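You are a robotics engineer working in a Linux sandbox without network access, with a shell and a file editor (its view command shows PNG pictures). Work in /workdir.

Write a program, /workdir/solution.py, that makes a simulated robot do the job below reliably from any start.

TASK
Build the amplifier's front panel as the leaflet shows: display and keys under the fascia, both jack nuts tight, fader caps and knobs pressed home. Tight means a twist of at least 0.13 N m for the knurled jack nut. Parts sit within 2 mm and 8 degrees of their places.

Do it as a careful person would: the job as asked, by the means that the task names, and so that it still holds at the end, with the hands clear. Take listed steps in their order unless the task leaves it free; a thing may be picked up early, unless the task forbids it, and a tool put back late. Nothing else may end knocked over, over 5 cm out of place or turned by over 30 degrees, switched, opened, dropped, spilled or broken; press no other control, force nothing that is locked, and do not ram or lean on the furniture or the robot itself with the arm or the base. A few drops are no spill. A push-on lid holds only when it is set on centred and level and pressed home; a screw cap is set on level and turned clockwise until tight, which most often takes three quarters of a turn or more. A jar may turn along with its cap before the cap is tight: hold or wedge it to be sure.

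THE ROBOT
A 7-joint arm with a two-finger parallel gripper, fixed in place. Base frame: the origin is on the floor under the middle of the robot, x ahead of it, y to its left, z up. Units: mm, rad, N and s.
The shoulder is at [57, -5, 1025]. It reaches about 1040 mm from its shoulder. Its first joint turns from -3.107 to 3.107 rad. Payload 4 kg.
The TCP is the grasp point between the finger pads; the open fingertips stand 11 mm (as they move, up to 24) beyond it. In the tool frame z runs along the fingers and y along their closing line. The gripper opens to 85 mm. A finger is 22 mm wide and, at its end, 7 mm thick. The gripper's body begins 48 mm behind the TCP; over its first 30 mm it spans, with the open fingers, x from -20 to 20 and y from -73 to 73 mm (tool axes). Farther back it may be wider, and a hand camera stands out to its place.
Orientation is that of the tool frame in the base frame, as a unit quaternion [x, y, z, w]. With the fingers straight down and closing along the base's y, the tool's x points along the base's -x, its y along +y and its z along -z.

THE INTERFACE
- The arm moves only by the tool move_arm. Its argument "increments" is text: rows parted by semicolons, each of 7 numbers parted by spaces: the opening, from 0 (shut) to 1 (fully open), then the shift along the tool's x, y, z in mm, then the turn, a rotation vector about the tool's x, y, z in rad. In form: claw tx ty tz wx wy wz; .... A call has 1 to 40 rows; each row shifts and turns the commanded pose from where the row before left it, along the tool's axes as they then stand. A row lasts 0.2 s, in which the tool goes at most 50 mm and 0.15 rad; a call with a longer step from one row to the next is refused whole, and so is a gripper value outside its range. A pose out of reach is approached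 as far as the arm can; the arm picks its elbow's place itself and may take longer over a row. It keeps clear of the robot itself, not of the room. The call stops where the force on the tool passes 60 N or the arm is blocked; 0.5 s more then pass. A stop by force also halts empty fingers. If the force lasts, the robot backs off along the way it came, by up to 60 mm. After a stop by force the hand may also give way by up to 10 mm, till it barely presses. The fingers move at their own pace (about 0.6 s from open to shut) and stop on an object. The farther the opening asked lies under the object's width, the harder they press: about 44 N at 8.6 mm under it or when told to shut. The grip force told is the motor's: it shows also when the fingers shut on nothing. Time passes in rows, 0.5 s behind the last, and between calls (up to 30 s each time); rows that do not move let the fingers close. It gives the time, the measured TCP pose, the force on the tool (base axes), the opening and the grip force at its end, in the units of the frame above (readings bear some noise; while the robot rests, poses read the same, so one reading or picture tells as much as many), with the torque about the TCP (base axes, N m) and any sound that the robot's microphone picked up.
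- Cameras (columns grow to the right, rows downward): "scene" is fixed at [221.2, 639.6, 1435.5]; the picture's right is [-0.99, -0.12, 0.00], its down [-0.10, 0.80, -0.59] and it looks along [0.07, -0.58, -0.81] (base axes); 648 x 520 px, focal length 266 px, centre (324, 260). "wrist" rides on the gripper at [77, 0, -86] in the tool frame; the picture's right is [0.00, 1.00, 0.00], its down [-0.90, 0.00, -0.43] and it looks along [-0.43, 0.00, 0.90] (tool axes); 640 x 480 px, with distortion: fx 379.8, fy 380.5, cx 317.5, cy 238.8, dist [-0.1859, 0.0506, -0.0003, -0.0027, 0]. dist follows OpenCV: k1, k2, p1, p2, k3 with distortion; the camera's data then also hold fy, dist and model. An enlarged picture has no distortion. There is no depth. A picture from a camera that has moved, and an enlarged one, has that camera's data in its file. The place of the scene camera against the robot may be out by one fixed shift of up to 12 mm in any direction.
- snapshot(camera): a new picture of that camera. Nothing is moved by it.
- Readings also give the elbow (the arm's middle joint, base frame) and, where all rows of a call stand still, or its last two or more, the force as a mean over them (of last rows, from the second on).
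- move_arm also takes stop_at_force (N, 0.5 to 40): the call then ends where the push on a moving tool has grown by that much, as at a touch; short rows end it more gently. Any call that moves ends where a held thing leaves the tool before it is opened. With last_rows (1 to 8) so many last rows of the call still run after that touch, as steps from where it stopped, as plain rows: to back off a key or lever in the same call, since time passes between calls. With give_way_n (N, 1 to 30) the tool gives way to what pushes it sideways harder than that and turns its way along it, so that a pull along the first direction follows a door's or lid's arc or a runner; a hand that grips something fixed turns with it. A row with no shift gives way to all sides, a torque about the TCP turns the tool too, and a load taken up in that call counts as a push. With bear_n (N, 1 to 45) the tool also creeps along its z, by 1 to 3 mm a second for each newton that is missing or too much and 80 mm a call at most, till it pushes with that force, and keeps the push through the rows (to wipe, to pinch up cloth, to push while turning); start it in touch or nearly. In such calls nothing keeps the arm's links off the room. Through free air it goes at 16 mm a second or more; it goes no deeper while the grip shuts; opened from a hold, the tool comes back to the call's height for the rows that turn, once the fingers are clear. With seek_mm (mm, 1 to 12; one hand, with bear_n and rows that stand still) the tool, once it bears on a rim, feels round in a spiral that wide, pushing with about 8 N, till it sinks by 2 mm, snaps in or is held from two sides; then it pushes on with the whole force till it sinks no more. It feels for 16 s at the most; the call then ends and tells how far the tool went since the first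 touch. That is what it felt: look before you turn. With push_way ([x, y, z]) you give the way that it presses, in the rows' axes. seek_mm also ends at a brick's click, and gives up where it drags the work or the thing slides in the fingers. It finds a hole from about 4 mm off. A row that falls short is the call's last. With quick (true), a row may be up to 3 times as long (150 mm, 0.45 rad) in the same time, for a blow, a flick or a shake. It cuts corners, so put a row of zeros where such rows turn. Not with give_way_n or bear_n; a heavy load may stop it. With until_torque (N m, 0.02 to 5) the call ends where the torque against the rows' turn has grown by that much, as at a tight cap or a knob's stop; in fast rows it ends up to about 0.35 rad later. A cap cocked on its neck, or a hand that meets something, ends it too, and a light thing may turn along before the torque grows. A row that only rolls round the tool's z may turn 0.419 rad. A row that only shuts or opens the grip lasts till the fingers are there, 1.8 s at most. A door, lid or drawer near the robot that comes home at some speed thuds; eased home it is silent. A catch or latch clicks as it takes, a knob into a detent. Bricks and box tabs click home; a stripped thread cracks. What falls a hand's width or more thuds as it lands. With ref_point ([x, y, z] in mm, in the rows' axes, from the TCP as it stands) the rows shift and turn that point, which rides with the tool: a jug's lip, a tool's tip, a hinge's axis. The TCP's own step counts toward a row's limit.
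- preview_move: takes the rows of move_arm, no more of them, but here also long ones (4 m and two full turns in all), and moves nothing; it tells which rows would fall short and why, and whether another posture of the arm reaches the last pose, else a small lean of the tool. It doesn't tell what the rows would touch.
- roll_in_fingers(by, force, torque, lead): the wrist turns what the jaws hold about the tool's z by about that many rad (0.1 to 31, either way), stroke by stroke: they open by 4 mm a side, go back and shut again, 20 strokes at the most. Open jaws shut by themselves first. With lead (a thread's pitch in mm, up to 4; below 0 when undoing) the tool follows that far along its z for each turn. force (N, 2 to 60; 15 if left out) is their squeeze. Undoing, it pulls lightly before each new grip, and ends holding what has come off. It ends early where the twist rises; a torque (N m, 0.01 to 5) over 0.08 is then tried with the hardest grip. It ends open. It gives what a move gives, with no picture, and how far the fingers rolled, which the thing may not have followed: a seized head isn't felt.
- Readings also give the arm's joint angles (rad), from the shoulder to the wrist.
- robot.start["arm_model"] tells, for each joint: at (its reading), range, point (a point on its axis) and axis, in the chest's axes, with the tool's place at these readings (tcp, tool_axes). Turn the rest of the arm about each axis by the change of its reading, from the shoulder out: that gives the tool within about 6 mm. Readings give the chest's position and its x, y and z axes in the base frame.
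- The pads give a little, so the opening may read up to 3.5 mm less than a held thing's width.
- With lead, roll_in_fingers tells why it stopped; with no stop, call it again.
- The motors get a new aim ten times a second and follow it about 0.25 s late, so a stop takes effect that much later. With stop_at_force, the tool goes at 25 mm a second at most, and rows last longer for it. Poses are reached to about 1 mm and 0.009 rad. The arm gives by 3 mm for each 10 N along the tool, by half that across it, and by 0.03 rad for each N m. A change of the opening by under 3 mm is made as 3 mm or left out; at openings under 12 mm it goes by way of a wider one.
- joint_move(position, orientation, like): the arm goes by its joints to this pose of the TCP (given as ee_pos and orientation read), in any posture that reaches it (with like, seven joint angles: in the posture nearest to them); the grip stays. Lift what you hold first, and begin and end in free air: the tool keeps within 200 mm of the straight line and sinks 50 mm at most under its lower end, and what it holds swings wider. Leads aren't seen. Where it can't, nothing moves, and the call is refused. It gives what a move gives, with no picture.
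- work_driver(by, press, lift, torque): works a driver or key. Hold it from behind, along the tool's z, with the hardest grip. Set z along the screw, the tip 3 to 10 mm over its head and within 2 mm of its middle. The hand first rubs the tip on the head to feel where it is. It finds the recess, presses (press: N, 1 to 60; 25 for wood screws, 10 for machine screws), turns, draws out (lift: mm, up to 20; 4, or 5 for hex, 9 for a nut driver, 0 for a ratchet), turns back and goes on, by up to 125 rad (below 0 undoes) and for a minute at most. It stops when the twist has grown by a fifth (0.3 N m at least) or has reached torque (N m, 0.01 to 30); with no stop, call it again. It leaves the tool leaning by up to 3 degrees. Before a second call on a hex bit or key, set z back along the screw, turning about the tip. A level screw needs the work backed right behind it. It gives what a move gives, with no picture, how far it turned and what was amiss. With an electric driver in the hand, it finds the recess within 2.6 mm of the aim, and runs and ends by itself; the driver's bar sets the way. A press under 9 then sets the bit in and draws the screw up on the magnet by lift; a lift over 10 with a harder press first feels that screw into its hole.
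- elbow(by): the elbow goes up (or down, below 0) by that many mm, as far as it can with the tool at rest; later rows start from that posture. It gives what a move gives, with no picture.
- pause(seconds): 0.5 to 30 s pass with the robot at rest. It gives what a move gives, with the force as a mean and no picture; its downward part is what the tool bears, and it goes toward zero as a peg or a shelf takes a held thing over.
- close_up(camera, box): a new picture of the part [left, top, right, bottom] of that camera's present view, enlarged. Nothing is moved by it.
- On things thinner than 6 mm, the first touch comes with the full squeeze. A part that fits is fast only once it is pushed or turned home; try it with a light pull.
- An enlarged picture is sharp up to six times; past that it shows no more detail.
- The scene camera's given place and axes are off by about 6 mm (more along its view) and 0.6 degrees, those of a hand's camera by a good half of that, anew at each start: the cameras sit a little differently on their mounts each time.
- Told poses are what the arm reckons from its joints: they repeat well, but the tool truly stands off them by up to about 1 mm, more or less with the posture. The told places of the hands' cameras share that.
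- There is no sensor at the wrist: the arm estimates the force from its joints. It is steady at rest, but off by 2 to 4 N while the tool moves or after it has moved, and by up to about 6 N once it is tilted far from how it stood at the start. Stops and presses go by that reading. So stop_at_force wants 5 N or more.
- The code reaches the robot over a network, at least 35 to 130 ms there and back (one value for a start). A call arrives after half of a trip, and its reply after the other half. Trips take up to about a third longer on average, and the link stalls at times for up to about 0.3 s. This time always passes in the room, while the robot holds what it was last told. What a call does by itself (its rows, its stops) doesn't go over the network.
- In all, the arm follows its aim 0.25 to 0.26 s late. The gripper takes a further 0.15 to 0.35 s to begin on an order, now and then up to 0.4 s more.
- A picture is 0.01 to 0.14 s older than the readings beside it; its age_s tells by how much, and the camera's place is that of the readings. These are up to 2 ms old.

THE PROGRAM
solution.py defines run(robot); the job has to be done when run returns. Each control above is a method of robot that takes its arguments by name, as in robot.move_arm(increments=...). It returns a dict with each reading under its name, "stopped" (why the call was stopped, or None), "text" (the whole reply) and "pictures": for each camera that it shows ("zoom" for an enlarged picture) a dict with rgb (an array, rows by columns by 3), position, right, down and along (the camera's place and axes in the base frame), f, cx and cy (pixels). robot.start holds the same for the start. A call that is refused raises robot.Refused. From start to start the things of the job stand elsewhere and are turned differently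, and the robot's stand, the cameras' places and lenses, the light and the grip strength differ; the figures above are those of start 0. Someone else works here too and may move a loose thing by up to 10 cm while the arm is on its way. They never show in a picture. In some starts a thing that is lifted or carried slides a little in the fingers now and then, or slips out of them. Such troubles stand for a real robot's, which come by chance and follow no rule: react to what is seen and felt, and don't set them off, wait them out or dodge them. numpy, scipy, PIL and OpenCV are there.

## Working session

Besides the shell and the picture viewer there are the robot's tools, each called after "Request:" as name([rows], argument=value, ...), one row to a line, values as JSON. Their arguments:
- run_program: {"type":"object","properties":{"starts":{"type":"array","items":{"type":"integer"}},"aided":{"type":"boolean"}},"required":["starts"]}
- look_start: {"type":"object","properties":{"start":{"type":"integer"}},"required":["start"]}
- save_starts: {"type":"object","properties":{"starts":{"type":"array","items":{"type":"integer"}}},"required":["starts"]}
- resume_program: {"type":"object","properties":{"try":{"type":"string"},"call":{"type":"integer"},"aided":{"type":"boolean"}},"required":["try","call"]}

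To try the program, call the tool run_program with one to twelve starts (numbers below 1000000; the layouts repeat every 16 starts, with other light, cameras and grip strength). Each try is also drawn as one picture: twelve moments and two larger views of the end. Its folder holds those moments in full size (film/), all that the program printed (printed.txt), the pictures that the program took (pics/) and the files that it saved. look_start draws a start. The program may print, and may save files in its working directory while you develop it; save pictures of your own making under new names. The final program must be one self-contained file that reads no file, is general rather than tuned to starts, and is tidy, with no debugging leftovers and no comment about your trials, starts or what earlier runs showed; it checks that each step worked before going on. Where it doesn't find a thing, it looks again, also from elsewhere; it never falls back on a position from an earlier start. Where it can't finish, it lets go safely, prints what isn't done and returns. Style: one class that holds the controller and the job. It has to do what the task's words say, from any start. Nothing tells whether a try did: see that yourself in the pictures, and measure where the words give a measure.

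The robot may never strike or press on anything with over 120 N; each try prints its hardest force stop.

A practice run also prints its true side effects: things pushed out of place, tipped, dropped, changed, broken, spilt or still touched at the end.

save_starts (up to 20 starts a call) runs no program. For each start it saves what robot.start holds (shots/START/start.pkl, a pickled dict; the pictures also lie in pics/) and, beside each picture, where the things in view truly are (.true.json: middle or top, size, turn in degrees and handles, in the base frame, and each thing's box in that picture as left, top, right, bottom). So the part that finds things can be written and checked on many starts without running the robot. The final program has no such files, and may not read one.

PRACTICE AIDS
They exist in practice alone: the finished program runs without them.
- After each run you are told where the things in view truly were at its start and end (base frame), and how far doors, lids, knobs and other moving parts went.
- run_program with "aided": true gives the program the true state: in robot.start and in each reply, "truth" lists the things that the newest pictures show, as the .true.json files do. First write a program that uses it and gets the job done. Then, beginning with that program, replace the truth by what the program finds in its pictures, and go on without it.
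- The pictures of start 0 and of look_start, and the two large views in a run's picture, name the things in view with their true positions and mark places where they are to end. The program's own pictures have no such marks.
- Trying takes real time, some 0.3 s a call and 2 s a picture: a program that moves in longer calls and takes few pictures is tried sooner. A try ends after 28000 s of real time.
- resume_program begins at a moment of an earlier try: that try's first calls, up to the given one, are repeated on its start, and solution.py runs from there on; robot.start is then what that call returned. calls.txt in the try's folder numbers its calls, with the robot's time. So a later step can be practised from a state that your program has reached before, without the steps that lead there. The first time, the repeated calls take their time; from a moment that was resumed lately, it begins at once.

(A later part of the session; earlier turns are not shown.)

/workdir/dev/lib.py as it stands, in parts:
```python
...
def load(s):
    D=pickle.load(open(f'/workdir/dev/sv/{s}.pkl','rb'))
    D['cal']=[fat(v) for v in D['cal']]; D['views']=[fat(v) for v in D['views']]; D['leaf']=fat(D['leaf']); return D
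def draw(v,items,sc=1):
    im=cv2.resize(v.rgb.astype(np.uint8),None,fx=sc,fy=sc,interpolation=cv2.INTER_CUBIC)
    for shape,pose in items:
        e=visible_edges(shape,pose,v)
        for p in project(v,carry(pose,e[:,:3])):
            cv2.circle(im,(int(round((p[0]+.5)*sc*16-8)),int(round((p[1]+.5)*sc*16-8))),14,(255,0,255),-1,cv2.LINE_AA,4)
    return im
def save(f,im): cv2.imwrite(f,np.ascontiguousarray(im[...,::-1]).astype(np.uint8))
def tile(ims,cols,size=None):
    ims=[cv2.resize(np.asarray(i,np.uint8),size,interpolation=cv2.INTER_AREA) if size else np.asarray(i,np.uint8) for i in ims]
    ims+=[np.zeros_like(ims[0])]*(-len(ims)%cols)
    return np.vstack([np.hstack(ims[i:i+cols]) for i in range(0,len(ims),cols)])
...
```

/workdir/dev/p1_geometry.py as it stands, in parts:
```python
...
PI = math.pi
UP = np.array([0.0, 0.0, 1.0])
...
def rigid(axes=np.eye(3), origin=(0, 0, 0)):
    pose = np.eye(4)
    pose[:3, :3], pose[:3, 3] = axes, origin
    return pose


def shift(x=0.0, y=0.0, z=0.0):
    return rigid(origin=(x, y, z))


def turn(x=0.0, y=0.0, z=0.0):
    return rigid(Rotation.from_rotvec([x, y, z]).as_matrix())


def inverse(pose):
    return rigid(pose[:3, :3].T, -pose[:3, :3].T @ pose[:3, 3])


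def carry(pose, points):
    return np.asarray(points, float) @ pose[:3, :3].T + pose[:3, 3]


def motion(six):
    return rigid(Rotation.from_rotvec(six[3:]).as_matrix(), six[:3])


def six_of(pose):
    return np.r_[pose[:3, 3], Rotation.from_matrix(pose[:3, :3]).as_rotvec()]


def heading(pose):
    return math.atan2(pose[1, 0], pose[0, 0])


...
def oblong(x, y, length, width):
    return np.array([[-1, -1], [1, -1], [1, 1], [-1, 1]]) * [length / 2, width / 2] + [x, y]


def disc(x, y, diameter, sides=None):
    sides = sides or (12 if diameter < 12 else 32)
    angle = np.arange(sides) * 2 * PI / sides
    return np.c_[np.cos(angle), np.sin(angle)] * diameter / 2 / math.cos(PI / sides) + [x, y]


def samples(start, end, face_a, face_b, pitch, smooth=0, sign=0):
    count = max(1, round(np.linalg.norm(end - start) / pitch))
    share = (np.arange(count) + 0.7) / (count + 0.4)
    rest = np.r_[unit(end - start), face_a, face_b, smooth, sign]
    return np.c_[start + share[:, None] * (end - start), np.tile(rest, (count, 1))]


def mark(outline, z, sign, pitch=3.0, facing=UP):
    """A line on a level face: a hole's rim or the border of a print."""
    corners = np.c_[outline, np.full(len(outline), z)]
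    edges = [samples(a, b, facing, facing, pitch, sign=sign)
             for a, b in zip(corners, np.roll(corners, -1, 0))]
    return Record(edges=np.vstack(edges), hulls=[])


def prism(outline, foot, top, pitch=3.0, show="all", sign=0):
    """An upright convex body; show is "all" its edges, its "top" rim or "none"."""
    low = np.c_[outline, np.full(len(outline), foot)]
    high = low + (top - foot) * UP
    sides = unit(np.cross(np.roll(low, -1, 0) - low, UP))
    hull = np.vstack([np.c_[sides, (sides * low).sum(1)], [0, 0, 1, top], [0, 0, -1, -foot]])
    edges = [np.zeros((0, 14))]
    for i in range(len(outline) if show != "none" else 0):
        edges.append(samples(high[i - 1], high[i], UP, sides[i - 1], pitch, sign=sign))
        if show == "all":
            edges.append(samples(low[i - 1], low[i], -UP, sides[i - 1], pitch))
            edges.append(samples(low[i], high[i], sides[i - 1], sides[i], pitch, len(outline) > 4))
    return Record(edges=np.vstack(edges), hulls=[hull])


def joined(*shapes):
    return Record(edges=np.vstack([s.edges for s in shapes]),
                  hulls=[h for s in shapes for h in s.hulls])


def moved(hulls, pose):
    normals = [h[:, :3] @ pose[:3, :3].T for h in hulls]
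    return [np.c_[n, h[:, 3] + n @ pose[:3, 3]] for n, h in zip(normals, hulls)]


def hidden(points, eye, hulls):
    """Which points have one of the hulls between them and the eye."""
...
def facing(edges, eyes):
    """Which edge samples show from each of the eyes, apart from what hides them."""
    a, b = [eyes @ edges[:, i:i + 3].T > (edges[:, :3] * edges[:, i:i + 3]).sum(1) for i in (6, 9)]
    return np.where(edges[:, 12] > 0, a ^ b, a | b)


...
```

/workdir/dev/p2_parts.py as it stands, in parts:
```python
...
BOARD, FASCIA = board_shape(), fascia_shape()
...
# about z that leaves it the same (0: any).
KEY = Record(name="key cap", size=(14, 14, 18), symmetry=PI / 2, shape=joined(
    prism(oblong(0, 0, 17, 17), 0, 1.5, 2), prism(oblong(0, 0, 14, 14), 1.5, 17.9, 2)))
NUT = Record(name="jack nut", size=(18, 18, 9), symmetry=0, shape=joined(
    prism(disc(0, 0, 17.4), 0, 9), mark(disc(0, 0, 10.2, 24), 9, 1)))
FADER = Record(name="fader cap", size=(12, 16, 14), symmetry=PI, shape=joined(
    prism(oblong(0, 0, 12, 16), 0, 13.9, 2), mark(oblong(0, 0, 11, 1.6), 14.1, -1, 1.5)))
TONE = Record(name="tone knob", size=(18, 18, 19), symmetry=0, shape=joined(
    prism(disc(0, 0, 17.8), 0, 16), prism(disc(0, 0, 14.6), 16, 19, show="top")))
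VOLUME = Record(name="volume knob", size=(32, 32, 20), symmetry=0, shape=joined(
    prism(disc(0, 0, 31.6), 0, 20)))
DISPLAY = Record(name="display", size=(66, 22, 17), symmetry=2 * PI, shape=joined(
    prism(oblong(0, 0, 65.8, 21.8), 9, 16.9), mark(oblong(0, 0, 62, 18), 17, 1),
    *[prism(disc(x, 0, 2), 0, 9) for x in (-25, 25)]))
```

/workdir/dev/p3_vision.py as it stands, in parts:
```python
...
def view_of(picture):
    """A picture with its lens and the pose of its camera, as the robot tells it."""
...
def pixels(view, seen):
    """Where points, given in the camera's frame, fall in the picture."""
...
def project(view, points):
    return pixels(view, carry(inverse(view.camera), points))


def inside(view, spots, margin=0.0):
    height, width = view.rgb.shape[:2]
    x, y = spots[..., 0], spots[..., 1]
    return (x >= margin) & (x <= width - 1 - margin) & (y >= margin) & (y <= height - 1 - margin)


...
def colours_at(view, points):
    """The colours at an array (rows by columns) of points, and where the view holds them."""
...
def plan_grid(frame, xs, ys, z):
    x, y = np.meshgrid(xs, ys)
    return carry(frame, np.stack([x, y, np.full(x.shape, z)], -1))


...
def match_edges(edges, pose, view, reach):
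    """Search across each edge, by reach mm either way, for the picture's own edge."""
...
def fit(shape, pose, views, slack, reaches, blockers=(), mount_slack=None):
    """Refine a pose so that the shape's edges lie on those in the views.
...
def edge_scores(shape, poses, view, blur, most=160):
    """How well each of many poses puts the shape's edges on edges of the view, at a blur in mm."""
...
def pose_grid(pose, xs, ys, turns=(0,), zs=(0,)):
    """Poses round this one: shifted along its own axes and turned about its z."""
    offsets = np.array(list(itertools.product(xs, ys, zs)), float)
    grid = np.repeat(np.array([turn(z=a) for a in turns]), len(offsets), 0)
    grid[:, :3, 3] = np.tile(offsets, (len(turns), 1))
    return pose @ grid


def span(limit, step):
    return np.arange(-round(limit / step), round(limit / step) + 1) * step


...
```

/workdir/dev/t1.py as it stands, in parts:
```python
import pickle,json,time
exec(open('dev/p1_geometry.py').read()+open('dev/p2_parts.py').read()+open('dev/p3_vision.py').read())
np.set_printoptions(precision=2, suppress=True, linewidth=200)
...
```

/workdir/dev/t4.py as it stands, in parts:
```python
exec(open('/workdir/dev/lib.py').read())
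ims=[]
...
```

View /tmp/a.png

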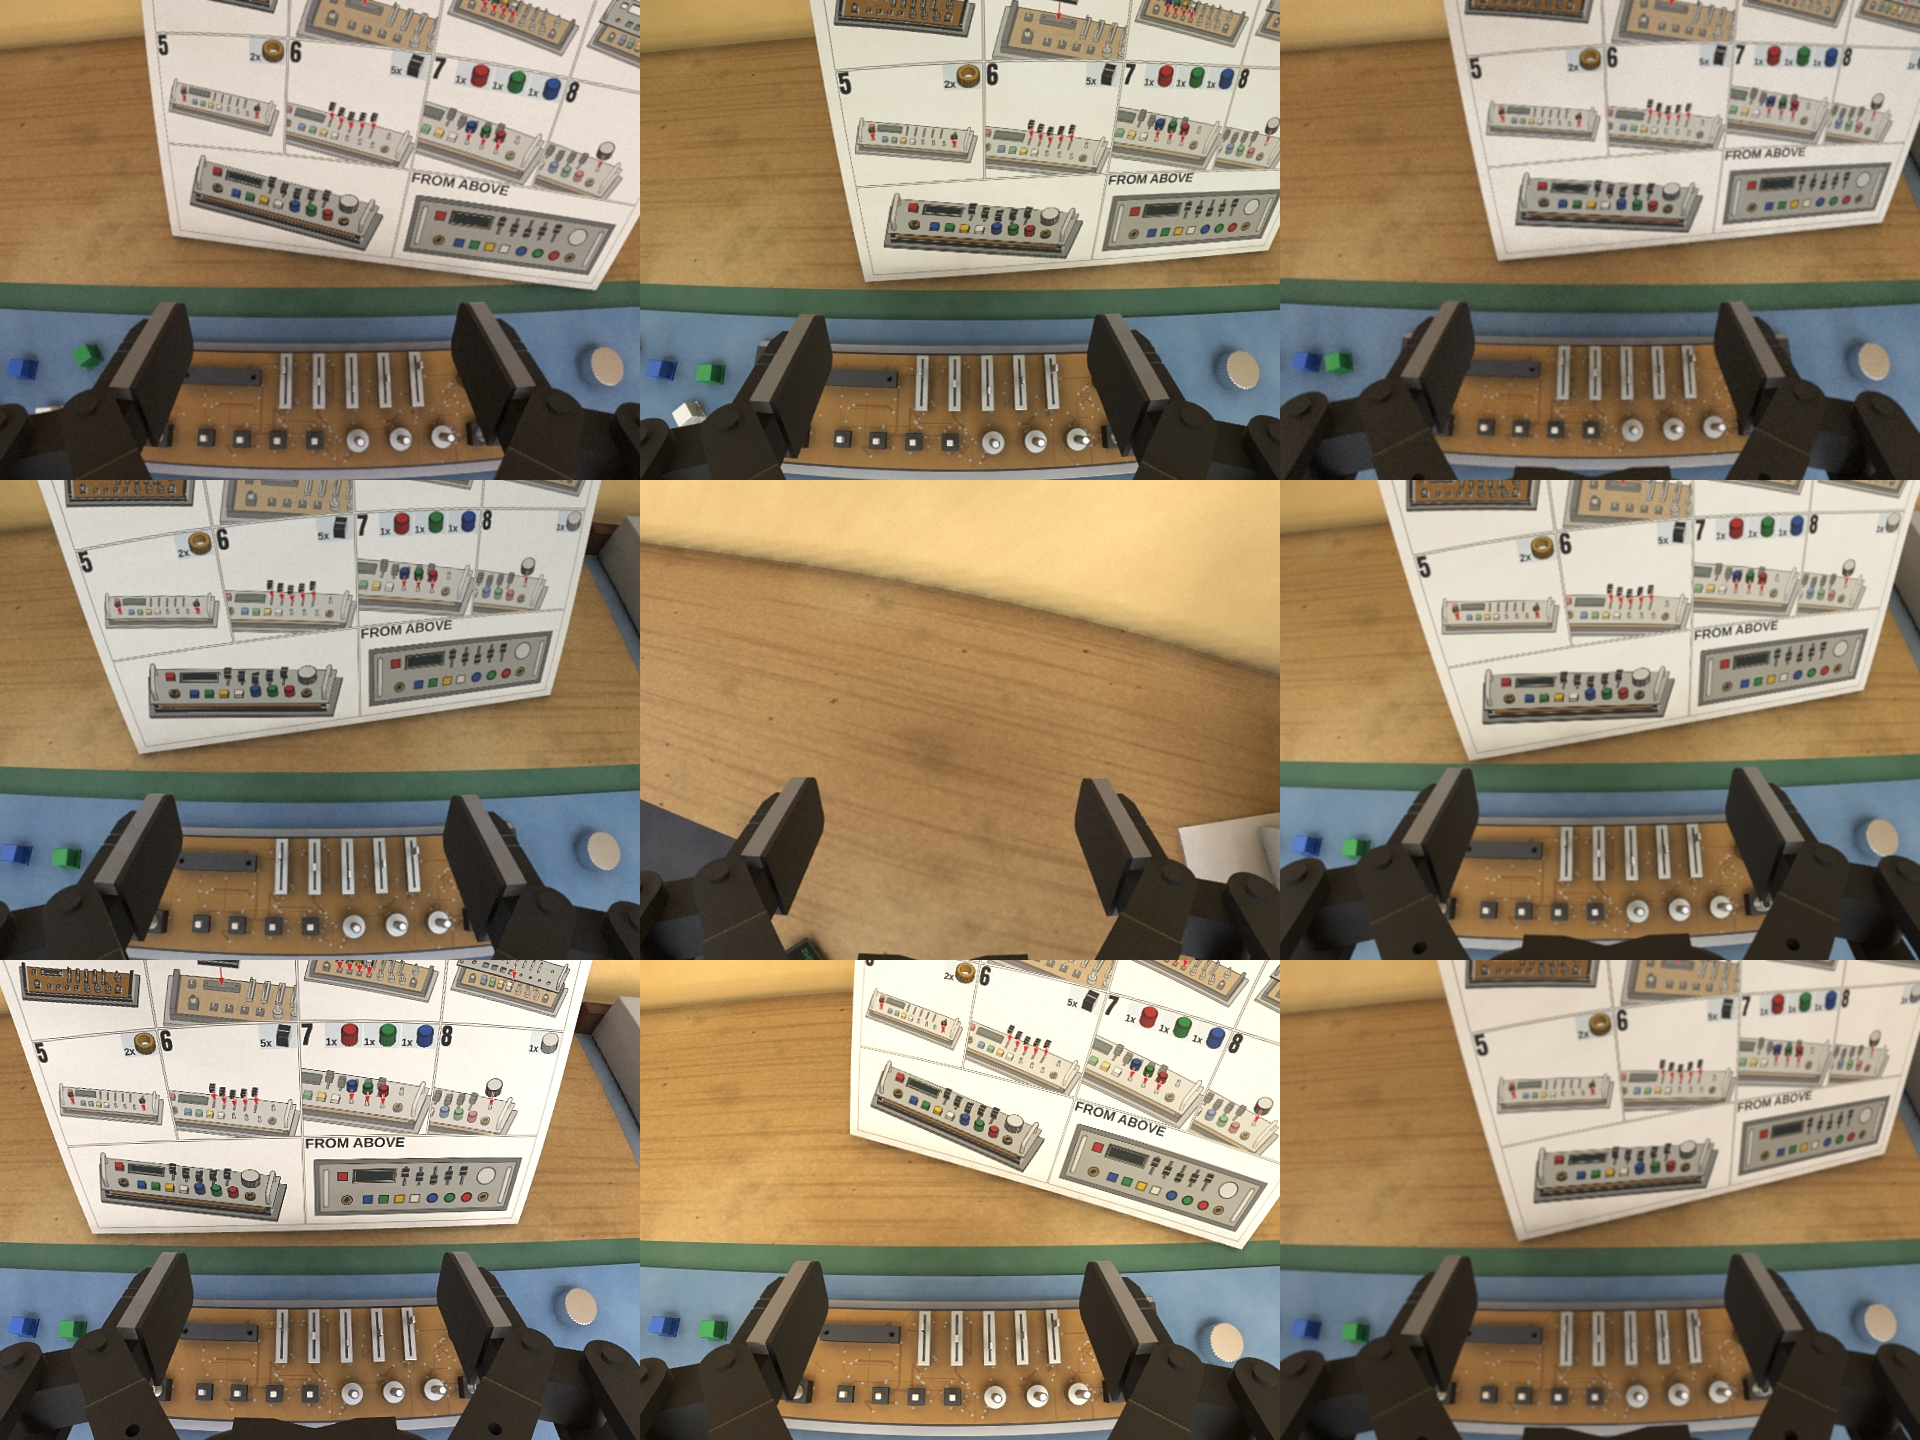

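View /tmp/b.png

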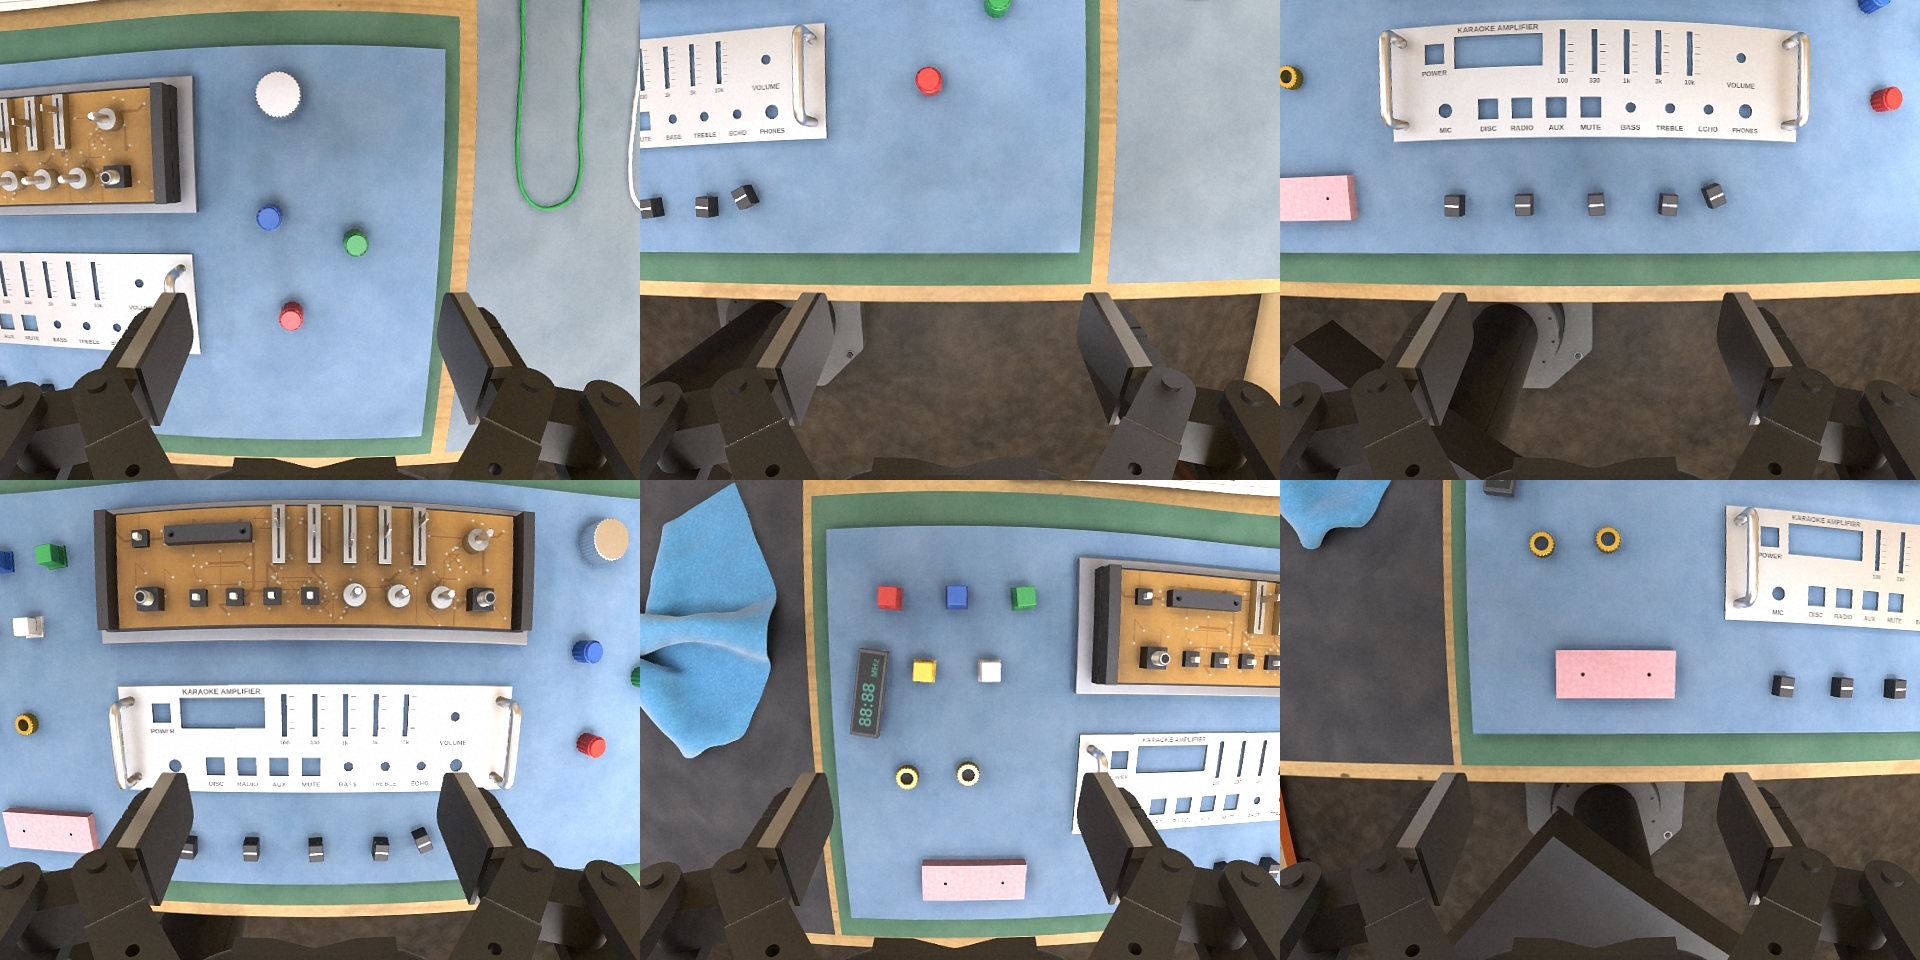

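```bash
cd /workdir; cat > dev/t5.py <<'E'
exec(open('/workdir/dev/lib.py').read())
def seek_board(view, guess, limit, step):
    poses = pose_grid(guess, span(limit, step), span(limit, step))
    sc=edge_scores(BOARD, poses, view, step)
    return fit(BOARD, poses[sc.argmax()], [view], (3, 3, 5, 0.008, 0.008, 0.02), (3, 2, 1.5, 1))
def hand_eye(views, founds, panel):
    corners=np.array(list(itertools.product((-120,120),(-40,40),(20,55))),float)
    def misses(x):
        return np.concatenate([(pixels(v,carry(inverse(v.told@motion(x[6:]))@panel@motion(x[:6]),corners))-project(v,carry(f.pose,corners))).ravel() for v,f in zip(views,founds)]+[x[6:]/[3,3,3,.008,.008,.008]])
    r=least_squares(misses,np.zeros(12),x_scale=[1,1,1,.005,.005,.005]*2,loss='soft_l1')
    return panel@motion(r.x[:6]),motion(r.x[6:])
for s in (9,16,17,18,20,21,22,23):
    D=load(s); t=time.time()
    V=D['cal']
    for v in V: v.camera=v.told
    F=[seek_board(v,D['panel'],15,1.5) for v in V]
    P,E=hand_eye(V,F,D['panel'])
    print(s,np.array([f.support for f in F]),six_of(E)*S)
    for v in V: v.camera=v.told@E
    f=fit(BOARD,P,V,(4,4,4,.005,.005,.01),(2,1.5,1,.8),mount_slack=(3,3,3,.008,.008,.008))
    E=inverse(V[0].told)@V[0].camera
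    print('   ',round(f.support,2),six_of(E)*S,six_of(f.pose)*[1,1,1,1e3,1e3,57.3],round(time.time()-t,1))
    print('   ',[t['centre'] for t in D['truth'] if t['name']=='control board'][:1])
E
python dev/t5.py
```

```text
9 [0.94 0.97 0.94 0.97 0.94 0.97 0.96] [-1.16 -0.22  2.21  0.52 -5.48  0.63]
    0.89 [-1.21 -0.56  2.42 -0.8  -4.87  0.54] [714.77 228.3  747.32  -3.43   3.99 -46.58] 1.6
    []
16 [0.93 0.93 0.9  0.95 0.93 0.97 0.93] [-0.95 -4.27  1.77  4.62 -0.6   5.92]
    0.9 [-0.67 -4.37  1.98  4.24 -1.95  7.02] [581.4  389.38 748.27  -2.29  -0.74 -39.68] 1.4
    [[581.0, 389.0, 776.0]]
17 [0.93 0.94 0.93 0.94 0.94 0.95 0.97] [ 0.82 -2.01 -7.28  3.09  1.05 -1.01]
    0.91 [ 0.52 -2.13 -7.27  2.67  2.98 -0.95] [627.31 336.96 747.9   -2.15  -0.44 -39.65] 1.4
    [[627.0, 337.0, 776.0]]
18 [0.92 0.89 0.88 0.93 0.94 0.97 0.92] [ 1.69 -4.4   4.54  2.57 -3.75  4.11]
    0.84 [ 1.48 -4.03  4.57  3.61 -3.22  3.98] [307.4  584.99 748.13   0.36  -0.8    1.42] 1.4
    []
20 [0.92 0.92 0.92 0.95 0.92 0.98 0.94] [-1.68  3.39 -3.5   3.74 -0.53  1.94]
    0.91 [-1.89  3.58 -3.29  5.12  0.43  3.38] [676.35 276.02 748.53   0.64  -0.48 -47.48] 1.6
    []
21 [0.93 0.92 0.89 0.94 0.94 0.98 0.94] [ 0.72  1.71 -4.92  3.68  1.59  0.84]
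    0.89 [ 0.28  1.4  -4.78  2.56  3.64  0.72] [630.13 214.28 748.59  -0.53   0.52 -50.68] 1.7
    [[630.0, 214.0, 776.0]]
22 [0.94 0.91 0.89 0.95 0.96 0.98 0.94] [ 1.23 -1.06 -0.48 -0.74 -0.02 -2.05]
    0.86 [ 0.99 -1.35 -0.66 -3.65  1.17 -4.17] [332.18 528.45 748.89  -2.35   1.49  -6.23] 1.5
    [[332.0, 529.0, 776.0]]
23 [0.9  0.94 0.9  0.95 0.94 0.97 0.96] [-1.24  1.48 -3.61  3.28  3.11  2.89]
    0.75 [-1.66  0.86 -2.98  2.22  4.44  8.27] [651.32 259.05 749.03  -2.5   -2.93 -42.11] 1.1
    []
```

```bash
cd /workdir; cat dev/e5.py; cat > dev/t6.py <<'E'
exec(open('/workdir/dev/lib.py').read())
D=pickle.load(open('/workdir/dev/parts5.pkl','rb'))
print(type(D), D.keys() if isinstance(D,dict) else len(D))
x=D if isinstance(D,list) else list(D.values())[0]
print(type(x[0]), [ (k if not isinstance(k,dict) else list(k.keys())) for k in x[0]] if not isinstance(x[0],dict) else x[0].keys())
E
python dev/t6.py
```

```text
def run(robot):
    d=Dev(robot); k=Kin(robot.start)
    T=robot.start['truth']
    f=[t for t in T if t['name']=='fascia plate'][0]
    yaw=math.radians(f['yaw']); B=Rz(yaw)
    if (B[:,1]@f['centre'])<0: B=Rz(yaw+math.pi)
    def tool(a=0,pitch=0):
        R0=B@Rz(a)@np.array([[0,-1,0],[-1,0,0],[0,0,-1.]])
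        return R0@Rot.from_rotvec([0,pitch,0]).as_matrix()
    data=[]
    def shot(P,size,tag):
        p,R=d.p,d.R; q=R.T@(P-p)-[77,0,-86]
        x,y,z=q[1],q@[-.903,0,-.43],q@[-.43,0,.903]
        r2=(x*x+y*y)/z/z; kk=1-0.1859*r2+.05*r2*r2
        cx,cy=317.5+380*x/z*kk,238.8+380*y/z*kk; h=size/z*380/2
        r=d.zoom([int(cx-h),int(cy-h*.75),int(cx+h),int(cy+h*.75)])
        data.append(dict(pic=r['pictures']['zoom'],p=d.p,q=d.last['orientation'],tag=tag,P=P))
    seen=set()
    for t in T:
        if t['name'] in seen or t['name']=='fascia plate' or t['size'][0]>100: continue
        if t['name']!='display module' and ONLY: continue
        seen.add(t['name']); P=np.array(t['centre']); print(t)
        for i,(a,pit) in enumerate(((0,0.15),(1.3,-0.5),(-1.3,-0.3))):
            R=tool(math.pi+a,pit); p=P-R@[15,0,65]
            jgo(d,k,p,R) if i==0 else d.go(p,R)
            shot(P,100 if t['name']=='display module' else 50,t['name'])
        d.go(d.p+[0,0,40],tool(math.pi))
    pickle.dump(dict(data=data,B=B),open('data.pkl','wb'))
<class 'dict'> dict_keys(['data', 'B'])
<class 'dict'> dict_keys(['pic', 'p', 'q', 'tag', 'P'])
```

```bash
cd /workdir; cat > dev/t6.py <<'E'
exec(open('/workdir/dev/lib.py').read())
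D=pickle.load(open('/workdir/dev/parts5.pkl','rb'))
E=motion(np.array([0.1,-1.2,-1.9,-.8e-3,-.8e-3,4.8e-3]))
K={'display module':DISPLAY,'key cap':KEY,'knurled jack nut':NUT,'fader cap':FADER,'tone knob':TONE,'volume knob':VOLUME}
ims=[]
for i in range(0,len(D['data']),3):
    V=[view_of(d['pic']) for d in D['data'][i:i+3]]
    for v in V: v.camera=v.told@E
    d=D['data'][i]; k=K[d['tag']]
    P=rigid(D['B'],[*d['P'][:2],748.5])
    G=pose_grid(P,span(3,1),span(3,1),np.arange(0,k.symmetry or .01,.07))
    sc=sum(edge_scores(k.shape,G,v,.7) for v in V)
    f=fit(k.shape,G[sc.argmax()],V,(2,2,2,.01,.01,.1 if k.symmetry else 0),(2,1.5,1,.7))
    print(k.name,f.support,six_of(f.pose))
    ims+=[draw(v,[(k.shape,f.pose)]) for v in V]
save('/tmp/a.png',tile(ims,3,(560,420))[:1260]); save('/tmp/b.png',tile(ims,3,(560,420))[1260:])
E
python dev/t6.py
```

```text
display 0.6122931442080378 [382.77 433.49 749.51  -0.    -0.    -2.61]
key cap 0.7074829931972789 [447.78 466.64 749.71   0.     0.     0.6 ]
jack nut 0.6739130434782609 [346.08 369.34 749.58   0.     0.    -0.89]
fader cap 0.7747747747747747 [385.78 156.5  749.14  -0.     0.     2.2 ]
tone knob 0.728744939271255 [730.15   5.16 749.59  -0.     0.    -0.89]
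```

View /tmp/a.png

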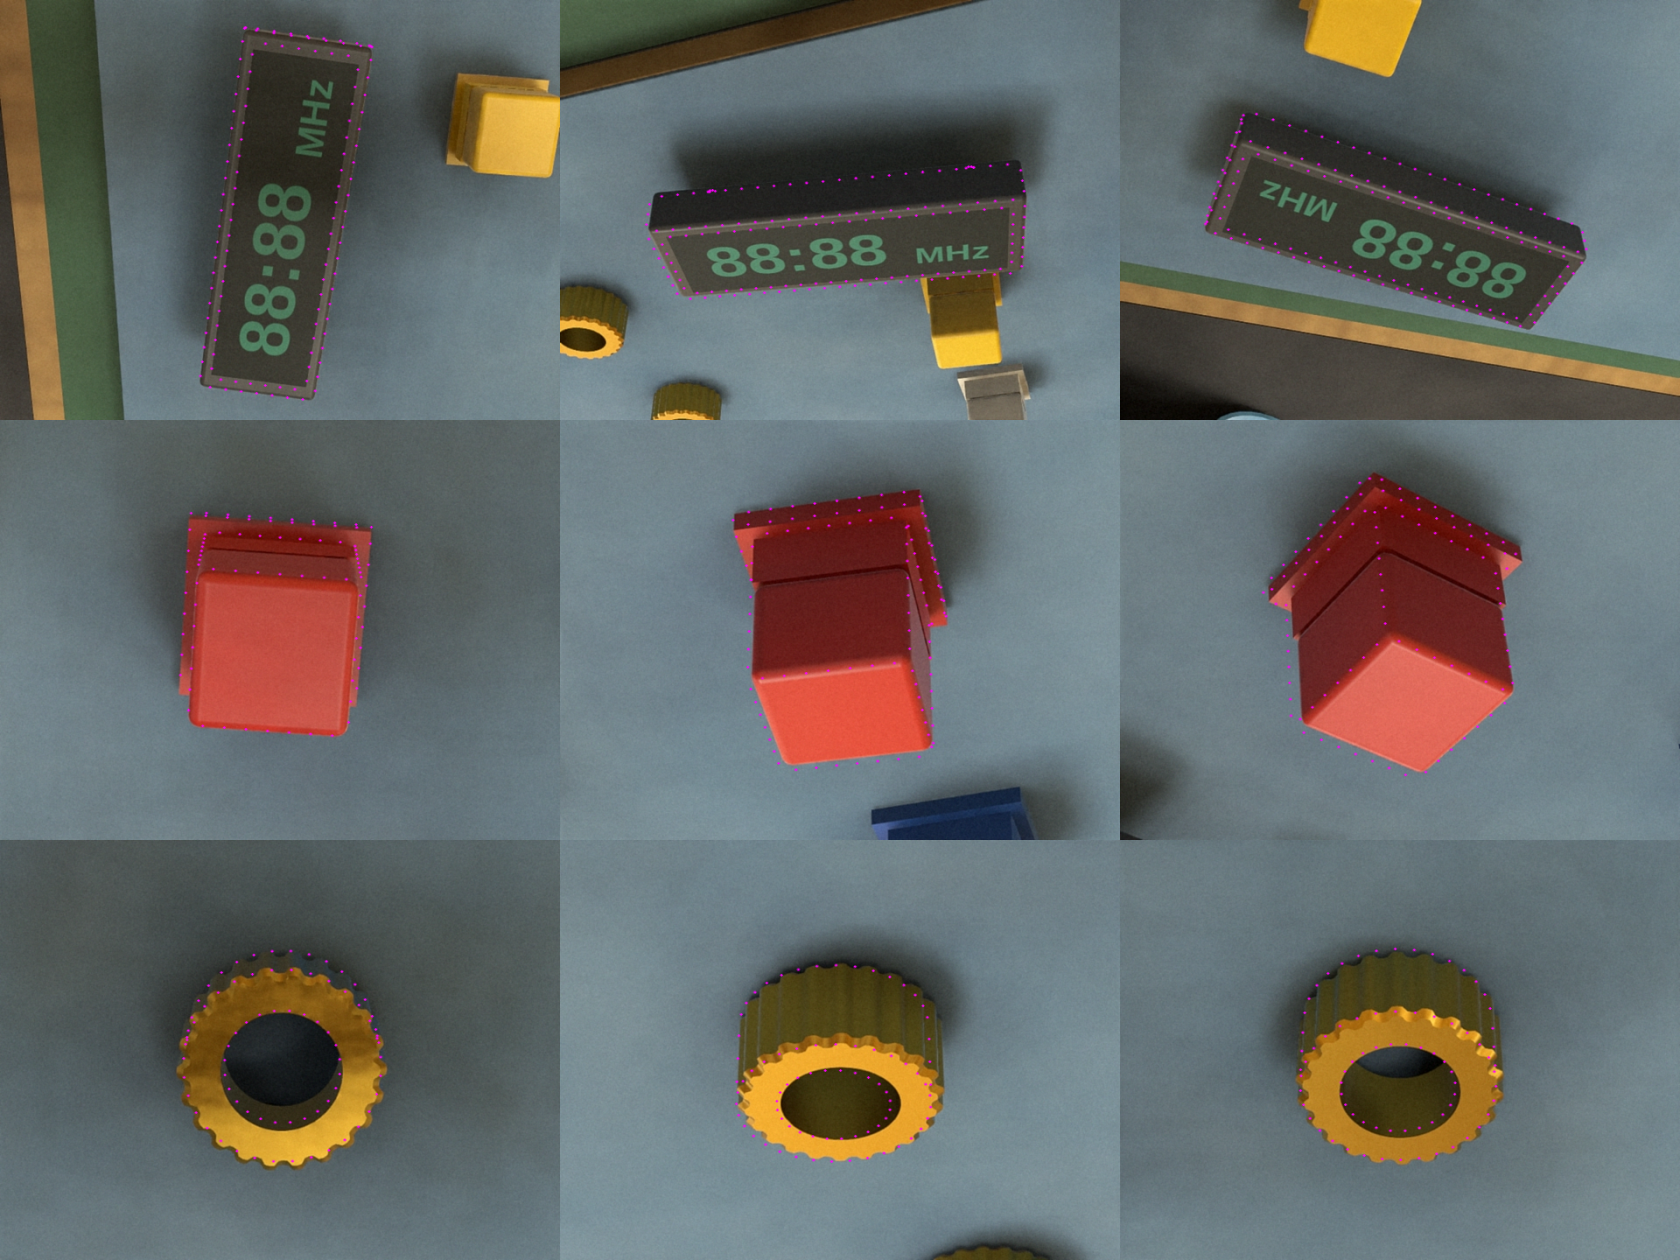

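View /tmp/b.png

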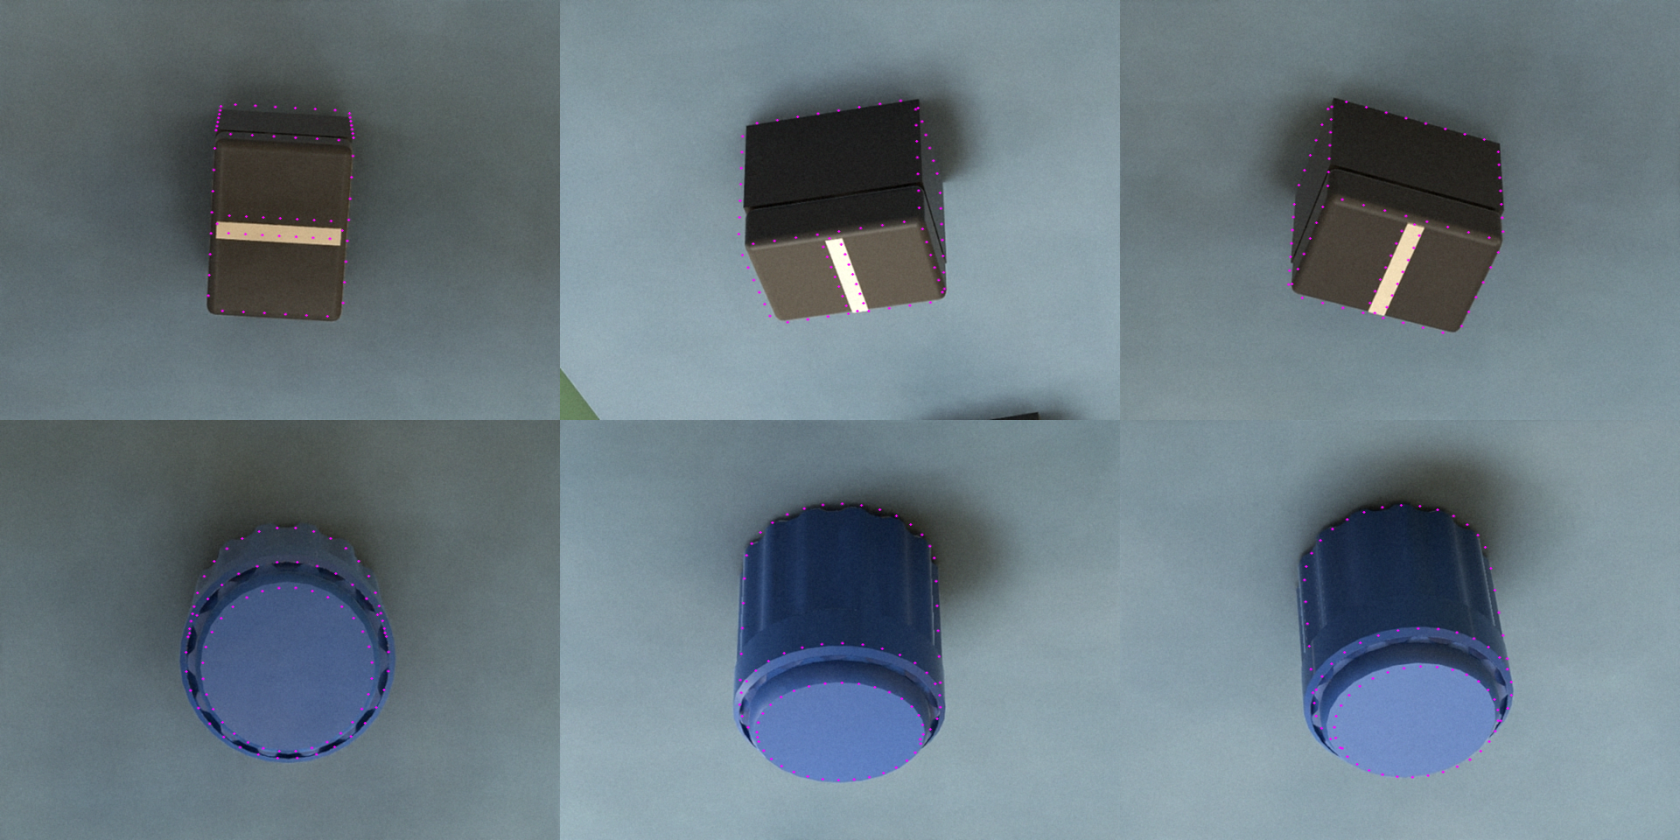

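```bash
cd /workdir; cat >> dev/lib.py <<'E'

def fit_dims(make,theta,views,poses,prior=1.0,slack=(1,1,1,.004,.004,.02),reaches=(1.5,1,.7,.5,.5),blockers=None,verbose=True):
    """poses: one per view, each free within slack"""
    theta=np.array(theta,float); th0=theta.copy(); slack=np.array(slack,float)+1e-9; X=np.zeros((len(views),6))
    for reach in reaches:
        sh=make(theta); M=[]
        for i,(v,P,x) in enumerate(zip(views,poses,X)):
            Q=P@motion(x*slack)
            ok=facing(sh.edges,carry(inverse(Q),v.camera[:3,3]))
            pts=carry(Q,sh.edges[:,:3])
            ok&=inside(v,project(v,pts),4)&~hidden(pts,v.camera[:3,3],moved(sh.hulls,Q)+v.hand+(blockers[i] if blockers else []))
            M.append((ok,match_edges(sh.edges[ok],Q,v,reach)))
        J=[]
        for j in range(len(theta)):
            for d in (1e-3,-1e-3):
                e=make(theta+d*np.eye(len(theta))[j]).edges
                if len(e)==len(sh.edges): break
            J.append((e[:,:3]-sh.edges[:,:3])/d)
        J=np.array(J); n=len(theta)
        def res(z):
            pts=sh.edges[:,:3]+np.tensordot(z[:n]-theta,J,1); out=[]
            for v,P,x,(ok,m) in zip(views,poses,z[n:].reshape(-1,6),M):
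                out.append(((project(v,carry(P@motion(x*slack),pts[ok]))-m.target)*m.across).sum(1)/m.scale*np.sqrt(m.weight)/(.3*reach))
            return np.concatenate(out+[(z[:n]-th0)/prior,z[n:]])
        r=least_squares(res,np.r_[theta,X.ravel()],loss='cauchy',max_nfev=15)
        theta,X=r.x[:n],r.x[n:].reshape(-1,6)
    if verbose: print(theta,'median miss',np.median(abs(r.fun))*.3*reach)
    return theta,[P@motion(x*slack) for P,x in zip(poses,X)]
E
cat > dev/t6.py <<'E'
exec(open('/workdir/dev/lib.py').read())
D=pickle.load(open('/workdir/dev/parts5.pkl','rb'))
E=motion(np.array([0.1,-1.2,-1.9,-.8e-3,-.8e-3,4.8e-3]))
K={'display module':DISPLAY,'key cap':KEY,'knurled jack nut':NUT,'fader cap':FADER,'tone knob':TONE,'volume knob':VOLUME}
MK={'display module':(lambda t:joined(prism(oblong(0,0,t[0],t[1]),9,t[2]),mark(oblong(0,0,t[3],t[4]),17,1)),[65.8,21.8,16.9,60,17]),
'key cap':(lambda t:joined(prism(oblong(0,0,t[0],t[0]),0,t[1],2),prism(oblong(0,0,t[2],t[2]),t[1],t[3],2)),[17,1.5,14,17.9]),
'knurled jack nut':(lambda t:joined(prism(disc(0,0,t[0]),0,t[1]),mark(disc(0,0,t[2],24),t[1],1)),[17.4,9,10.2]),
'fader cap':(lambda t:joined(prism(oblong(0,0,t[0],t[1]),0,t[2],2),mark(oblong(0,0,t[3],t[4]),t[5],-1,1.5)),[12,16,13.9,11,1.6,14.1]),
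'tone knob':(lambda t:joined(prism(disc(0,0,t[0]),0,t[1]),prism(disc(0,0,t[2]),t[1],t[3],show='top')),[17.8,16,14.6,19])}
for i in range(0,len(D['data']),3):
    V=[view_of(d['pic']) for d in D['data'][i:i+3]]
    for v in V: v.camera=v.told@E
    d=D['data'][i]; k=K[d['tag']]
    P=rigid(D['B'],[*d['P'][:2],748.5])
    G=pose_grid(P,span(3,1),span(3,1),np.arange(0,k.symmetry or .01,.07))
    sc=sum(edge_scores(k.shape,G,v,.7) for v in V)
    f=fit(k.shape,G[sc.argmax()],V,(2,2,2,.01,.01,.1 if k.symmetry else 0),(2,1.5,1,.7))
    print(k.name,end=' ')
    th,Q=fit_dims(*MK[d['tag']],V,[f.pose]*3,slack=(.5,.5,.5,.003,.003,.01))
    print(np.array([six_of(inverse(f.pose)@q)*S for q in Q]))
E
python dev/t6.py
```

```text
display [65.55 21.5  16.63 60.02 18.09] median miss 0.044307674951738096
[[  0.25   0.09   0.01   0.25  -2.45  -0.88]
 [ -0.35  -0.03  -0.13 -10.25   0.98  -1.43]
 [ -0.07   0.18   1.03  10.37  -1.19   2.35]]
key cap [17.22  0.01 13.77 17.38] median miss 0.04984809827580076
[[ -0.37   0.02   0.21  -2.23   3.05   6.74]
 [ -0.18   0.1   -0.1   33.22  20.23  -8.51]
 [  0.42  -0.54  -0.24  -0.17 -48.32  30.65]]
jack nut [17.34  9.58 10.69] median miss 0.04405308133548293
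[[-0.07 -0.23  0.11  0.02  0.1  -0.01]
 [-0.07  0.66 -0.52 -0.28  2.45 -0.04]
 [ 0.06 -0.17  0.01  0.14 -0.53  0.11]]
fader cap [12.01 16.01 13.6  10.96  1.53 14.29] median miss 0.021200354177988833
[[  0.07   0.51   0.05   0.04   0.27  -3.89]
 [ -0.04  -0.27  -0.14   1.66 -41.42  -6.51]
 [ -0.11   0.07   0.05   0.63  -0.32  -2.63]]
tone knob [18.42 16.25 15.08 18.87] median miss 0.053854459379452095
[[ 0.01 -0.2  -1.68  0.17  0.16 -0.16]
 [ 0.08 -0.1   0.15  1.23  1.11  0.13]
 [-0.51  0.06  0.12  0.16 -0.31 -1.16]]
```

```bash
cd /workdir; python - <<'E'
s=open('dev/lib.py').read()
s=s.replace("return np.concatenate(out+[(z[:n]-th0)/prior,z[n:]])","o=np.concatenate(out); o=np.sign(o)*np.sqrt(np.log1p(o*o))\n            return np.concatenate([o,(z[:n]-th0)/prior,z[n:]])").replace("loss='cauchy',","")
open('dev/lib.py','w').write(s)
E
sed -i 's/slack=(.5,.5,.5,.003,.003,.01))/slack=(.5,.5,.2,.001,.001,.01),prior=.3)/; /inverse(f.pose)/d' dev/t6.py; python dev/t6.py
```

```text
display [65.65 21.4  16.63 60.14 18.01] median miss 0.04133813013264905
key cap [17.14  0.16 13.79 17.42] median miss 0.06487611068818114
jack nut [17.34  9.49 10.67] median miss 0.04516249917885714
fader cap [11.98 16.   13.62 10.98  1.53 14.27] median miss 0.022929087921233538
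tone knob [18.34 16.25 15.02 18.93] median miss 0.055782669969185184
```

```bash
cd /workdir; python - <<'E'
s=open('dev/p1_geometry.py').read()
s=s.replace('''    return Record(edges=np.vstack(edges), hulls=[])
''','''    return Record(edges=np.vstack(edges), hulls=[], corners=[])
''')
s=s.replace('''def prism(outline, foot, top, pitch=3.0, show="all", sign=0):
    """An upright convex body; show is "all" its edges, its "top" rim or "none"."""''','''def prism(outline, foot, top, pitch=3.0, show="all", sign=0):
    """An upright convex body; show is "all" its edges, its "outline", its "top" rim or "none"."""''')
s=s.replace('''    for i in range(len(outline) if show != "none" else 0):
        edges.append(samples(high[i - 1], high[i], UP, sides[i - 1], pitch, sign=sign))
        if show == "all":
            edges.append(samples(low[i - 1], low[i], -UP, sides[i - 1], pitch))
            edges.append(samples(low[i], high[i], sides[i - 1], sides[i], pitch, len(outline) > 4))
    return Record(edges=np.vstack(edges), hulls=[hull])
''','''    smooth = show == "outline"
    for i in range(len(outline) if show != "none" else 0):
        edges.append(samples(high[i - 1], high[i], UP, sides[i - 1], pitch, smooth, sign))
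        if show != "top":
            edges.append(samples(low[i - 1], low[i], -UP, sides[i - 1], pitch, smooth))
            edges.append(samples(low[i], high[i], sides[i - 1], sides[i], pitch, smooth or len(outline) > 4))
    return Record(edges=np.vstack(edges), hulls=[hull], corners=[np.vstack([low, high])])
''')
s=s.replace('''    return Record(edges=np.vstack([s.edges for s in shapes]),
                  hulls=[h for s in shapes for h in s.hulls])''','''    return Record(edges=np.vstack([s.edges for s in shapes]), hulls=[h for s in shapes for h in s.hulls],
                  corners=[c for s in shapes for c in s.corners])''')
open('dev/p1_geometry.py','w').write(s)
s=open('dev/p2_parts.py').read()
i=s.index('KEY = Record')
s=s[:i]+'''KEY = Record(name="key cap", size=(14, 14, 18), symmetry=PI / 2, shape=joined(
    prism(oblong(0, 0, 17.1, 17.1), 0, 1.2, 2, "outline"), prism(oblong(0, 0, 13.85, 13.85), 1.2, 17.6, 2)))
NUT = Record(name="jack nut", size=(18, 18, 9), symmetry=0, shape=joined(
    prism(disc(0, 0, 17.4), 0, 9.2), mark(disc(0, 0, 10.65, 24), 9.2, 1)))
FADER = Record(name="fader cap", size=(12, 16, 14), symmetry=PI, shape=joined(
    prism(oblong(0, 0, 12, 16), 0, 13.65, 2), mark(oblong(0, 0, 11, 1.55), 14.27, -1, 1.5)))
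TONE = Record(name="tone knob", size=(18, 18, 19), symmetry=0, shape=joined(
    prism(disc(0, 0, 18.2), 0, 16.2), prism(disc(0, 0, 15), 16.2, 19, show="top")))
VOLUME = Record(name="volume knob", size=(32, 32, 20), symmetry=0, shape=joined(
    prism(disc(0, 0, 31.6), 0, 20)))
DISPLAY = Record(name="display", size=(66, 22, 17), symmetry=2 * PI, shape=joined(
    prism(oblong(0, 0, 65.7, 21.6), 9, 16.7), mark(oblong(0, 0, 60.1, 18), 17, 1),
    *[prism(disc(x, 0, 2), 0, 9, show="outline") for x in (-25, 25)]))
'''
open('dev/p2_parts.py','w').write(s)
E
cat > dev/recal.py <<'E'
exec(open('/workdir/dev/t5.py').read().split("for s in (9")[0])
for s in (9,16,17,18,20,21,22,23):
    D=load(s); V=D['cal']
    for v in V: v.camera=v.told
    F=[seek_board(v,D['panel'],15,1.5) for v in V]
    P,E=hand_eye(V,F,D['panel'])
    P=shift(*P[:3,3])@turn(z=heading(P))
    R=pickle.load(open(f'/workdir/dev/sv/{s}.pkl','rb'))
    R['panel'],R['err']=P,E
    for v in R['cal']+R['views']: v['camera']=v['told']@E
    pickle.dump(R,open(f'/workdir/dev/sv/{s}.pkl','wb'))
E
python dev/recal.py; rm dev/sv/19.pkl
cat > dev/t7.py <<'E'
exec(open('/workdir/dev/lib.py').read())
ims=[]
for s in (9,16,17,18,20,21,22,23):
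    D=load(s); P=D['panel']
    xs=np.arange(-450,451,1.5); ys=np.arange(130,-340,-1.5)
    pts=plan_grid(P,xs,ys,8); out=np.zeros(pts.shape); best=np.full(pts.shape[:2],1e9)
    for v in D['views']:
        c,ok=colours_at(v,pts); d=np.linalg.norm(pts-v.camera[:3,3],axis=2); ok&=d<best
        out[ok]=c[ok]; best[ok]=d[ok]
    ims.append(out)
save('/tmp/a.png',tile(ims,3))
E
python dev/t7.py
```

```text
(no output)
```

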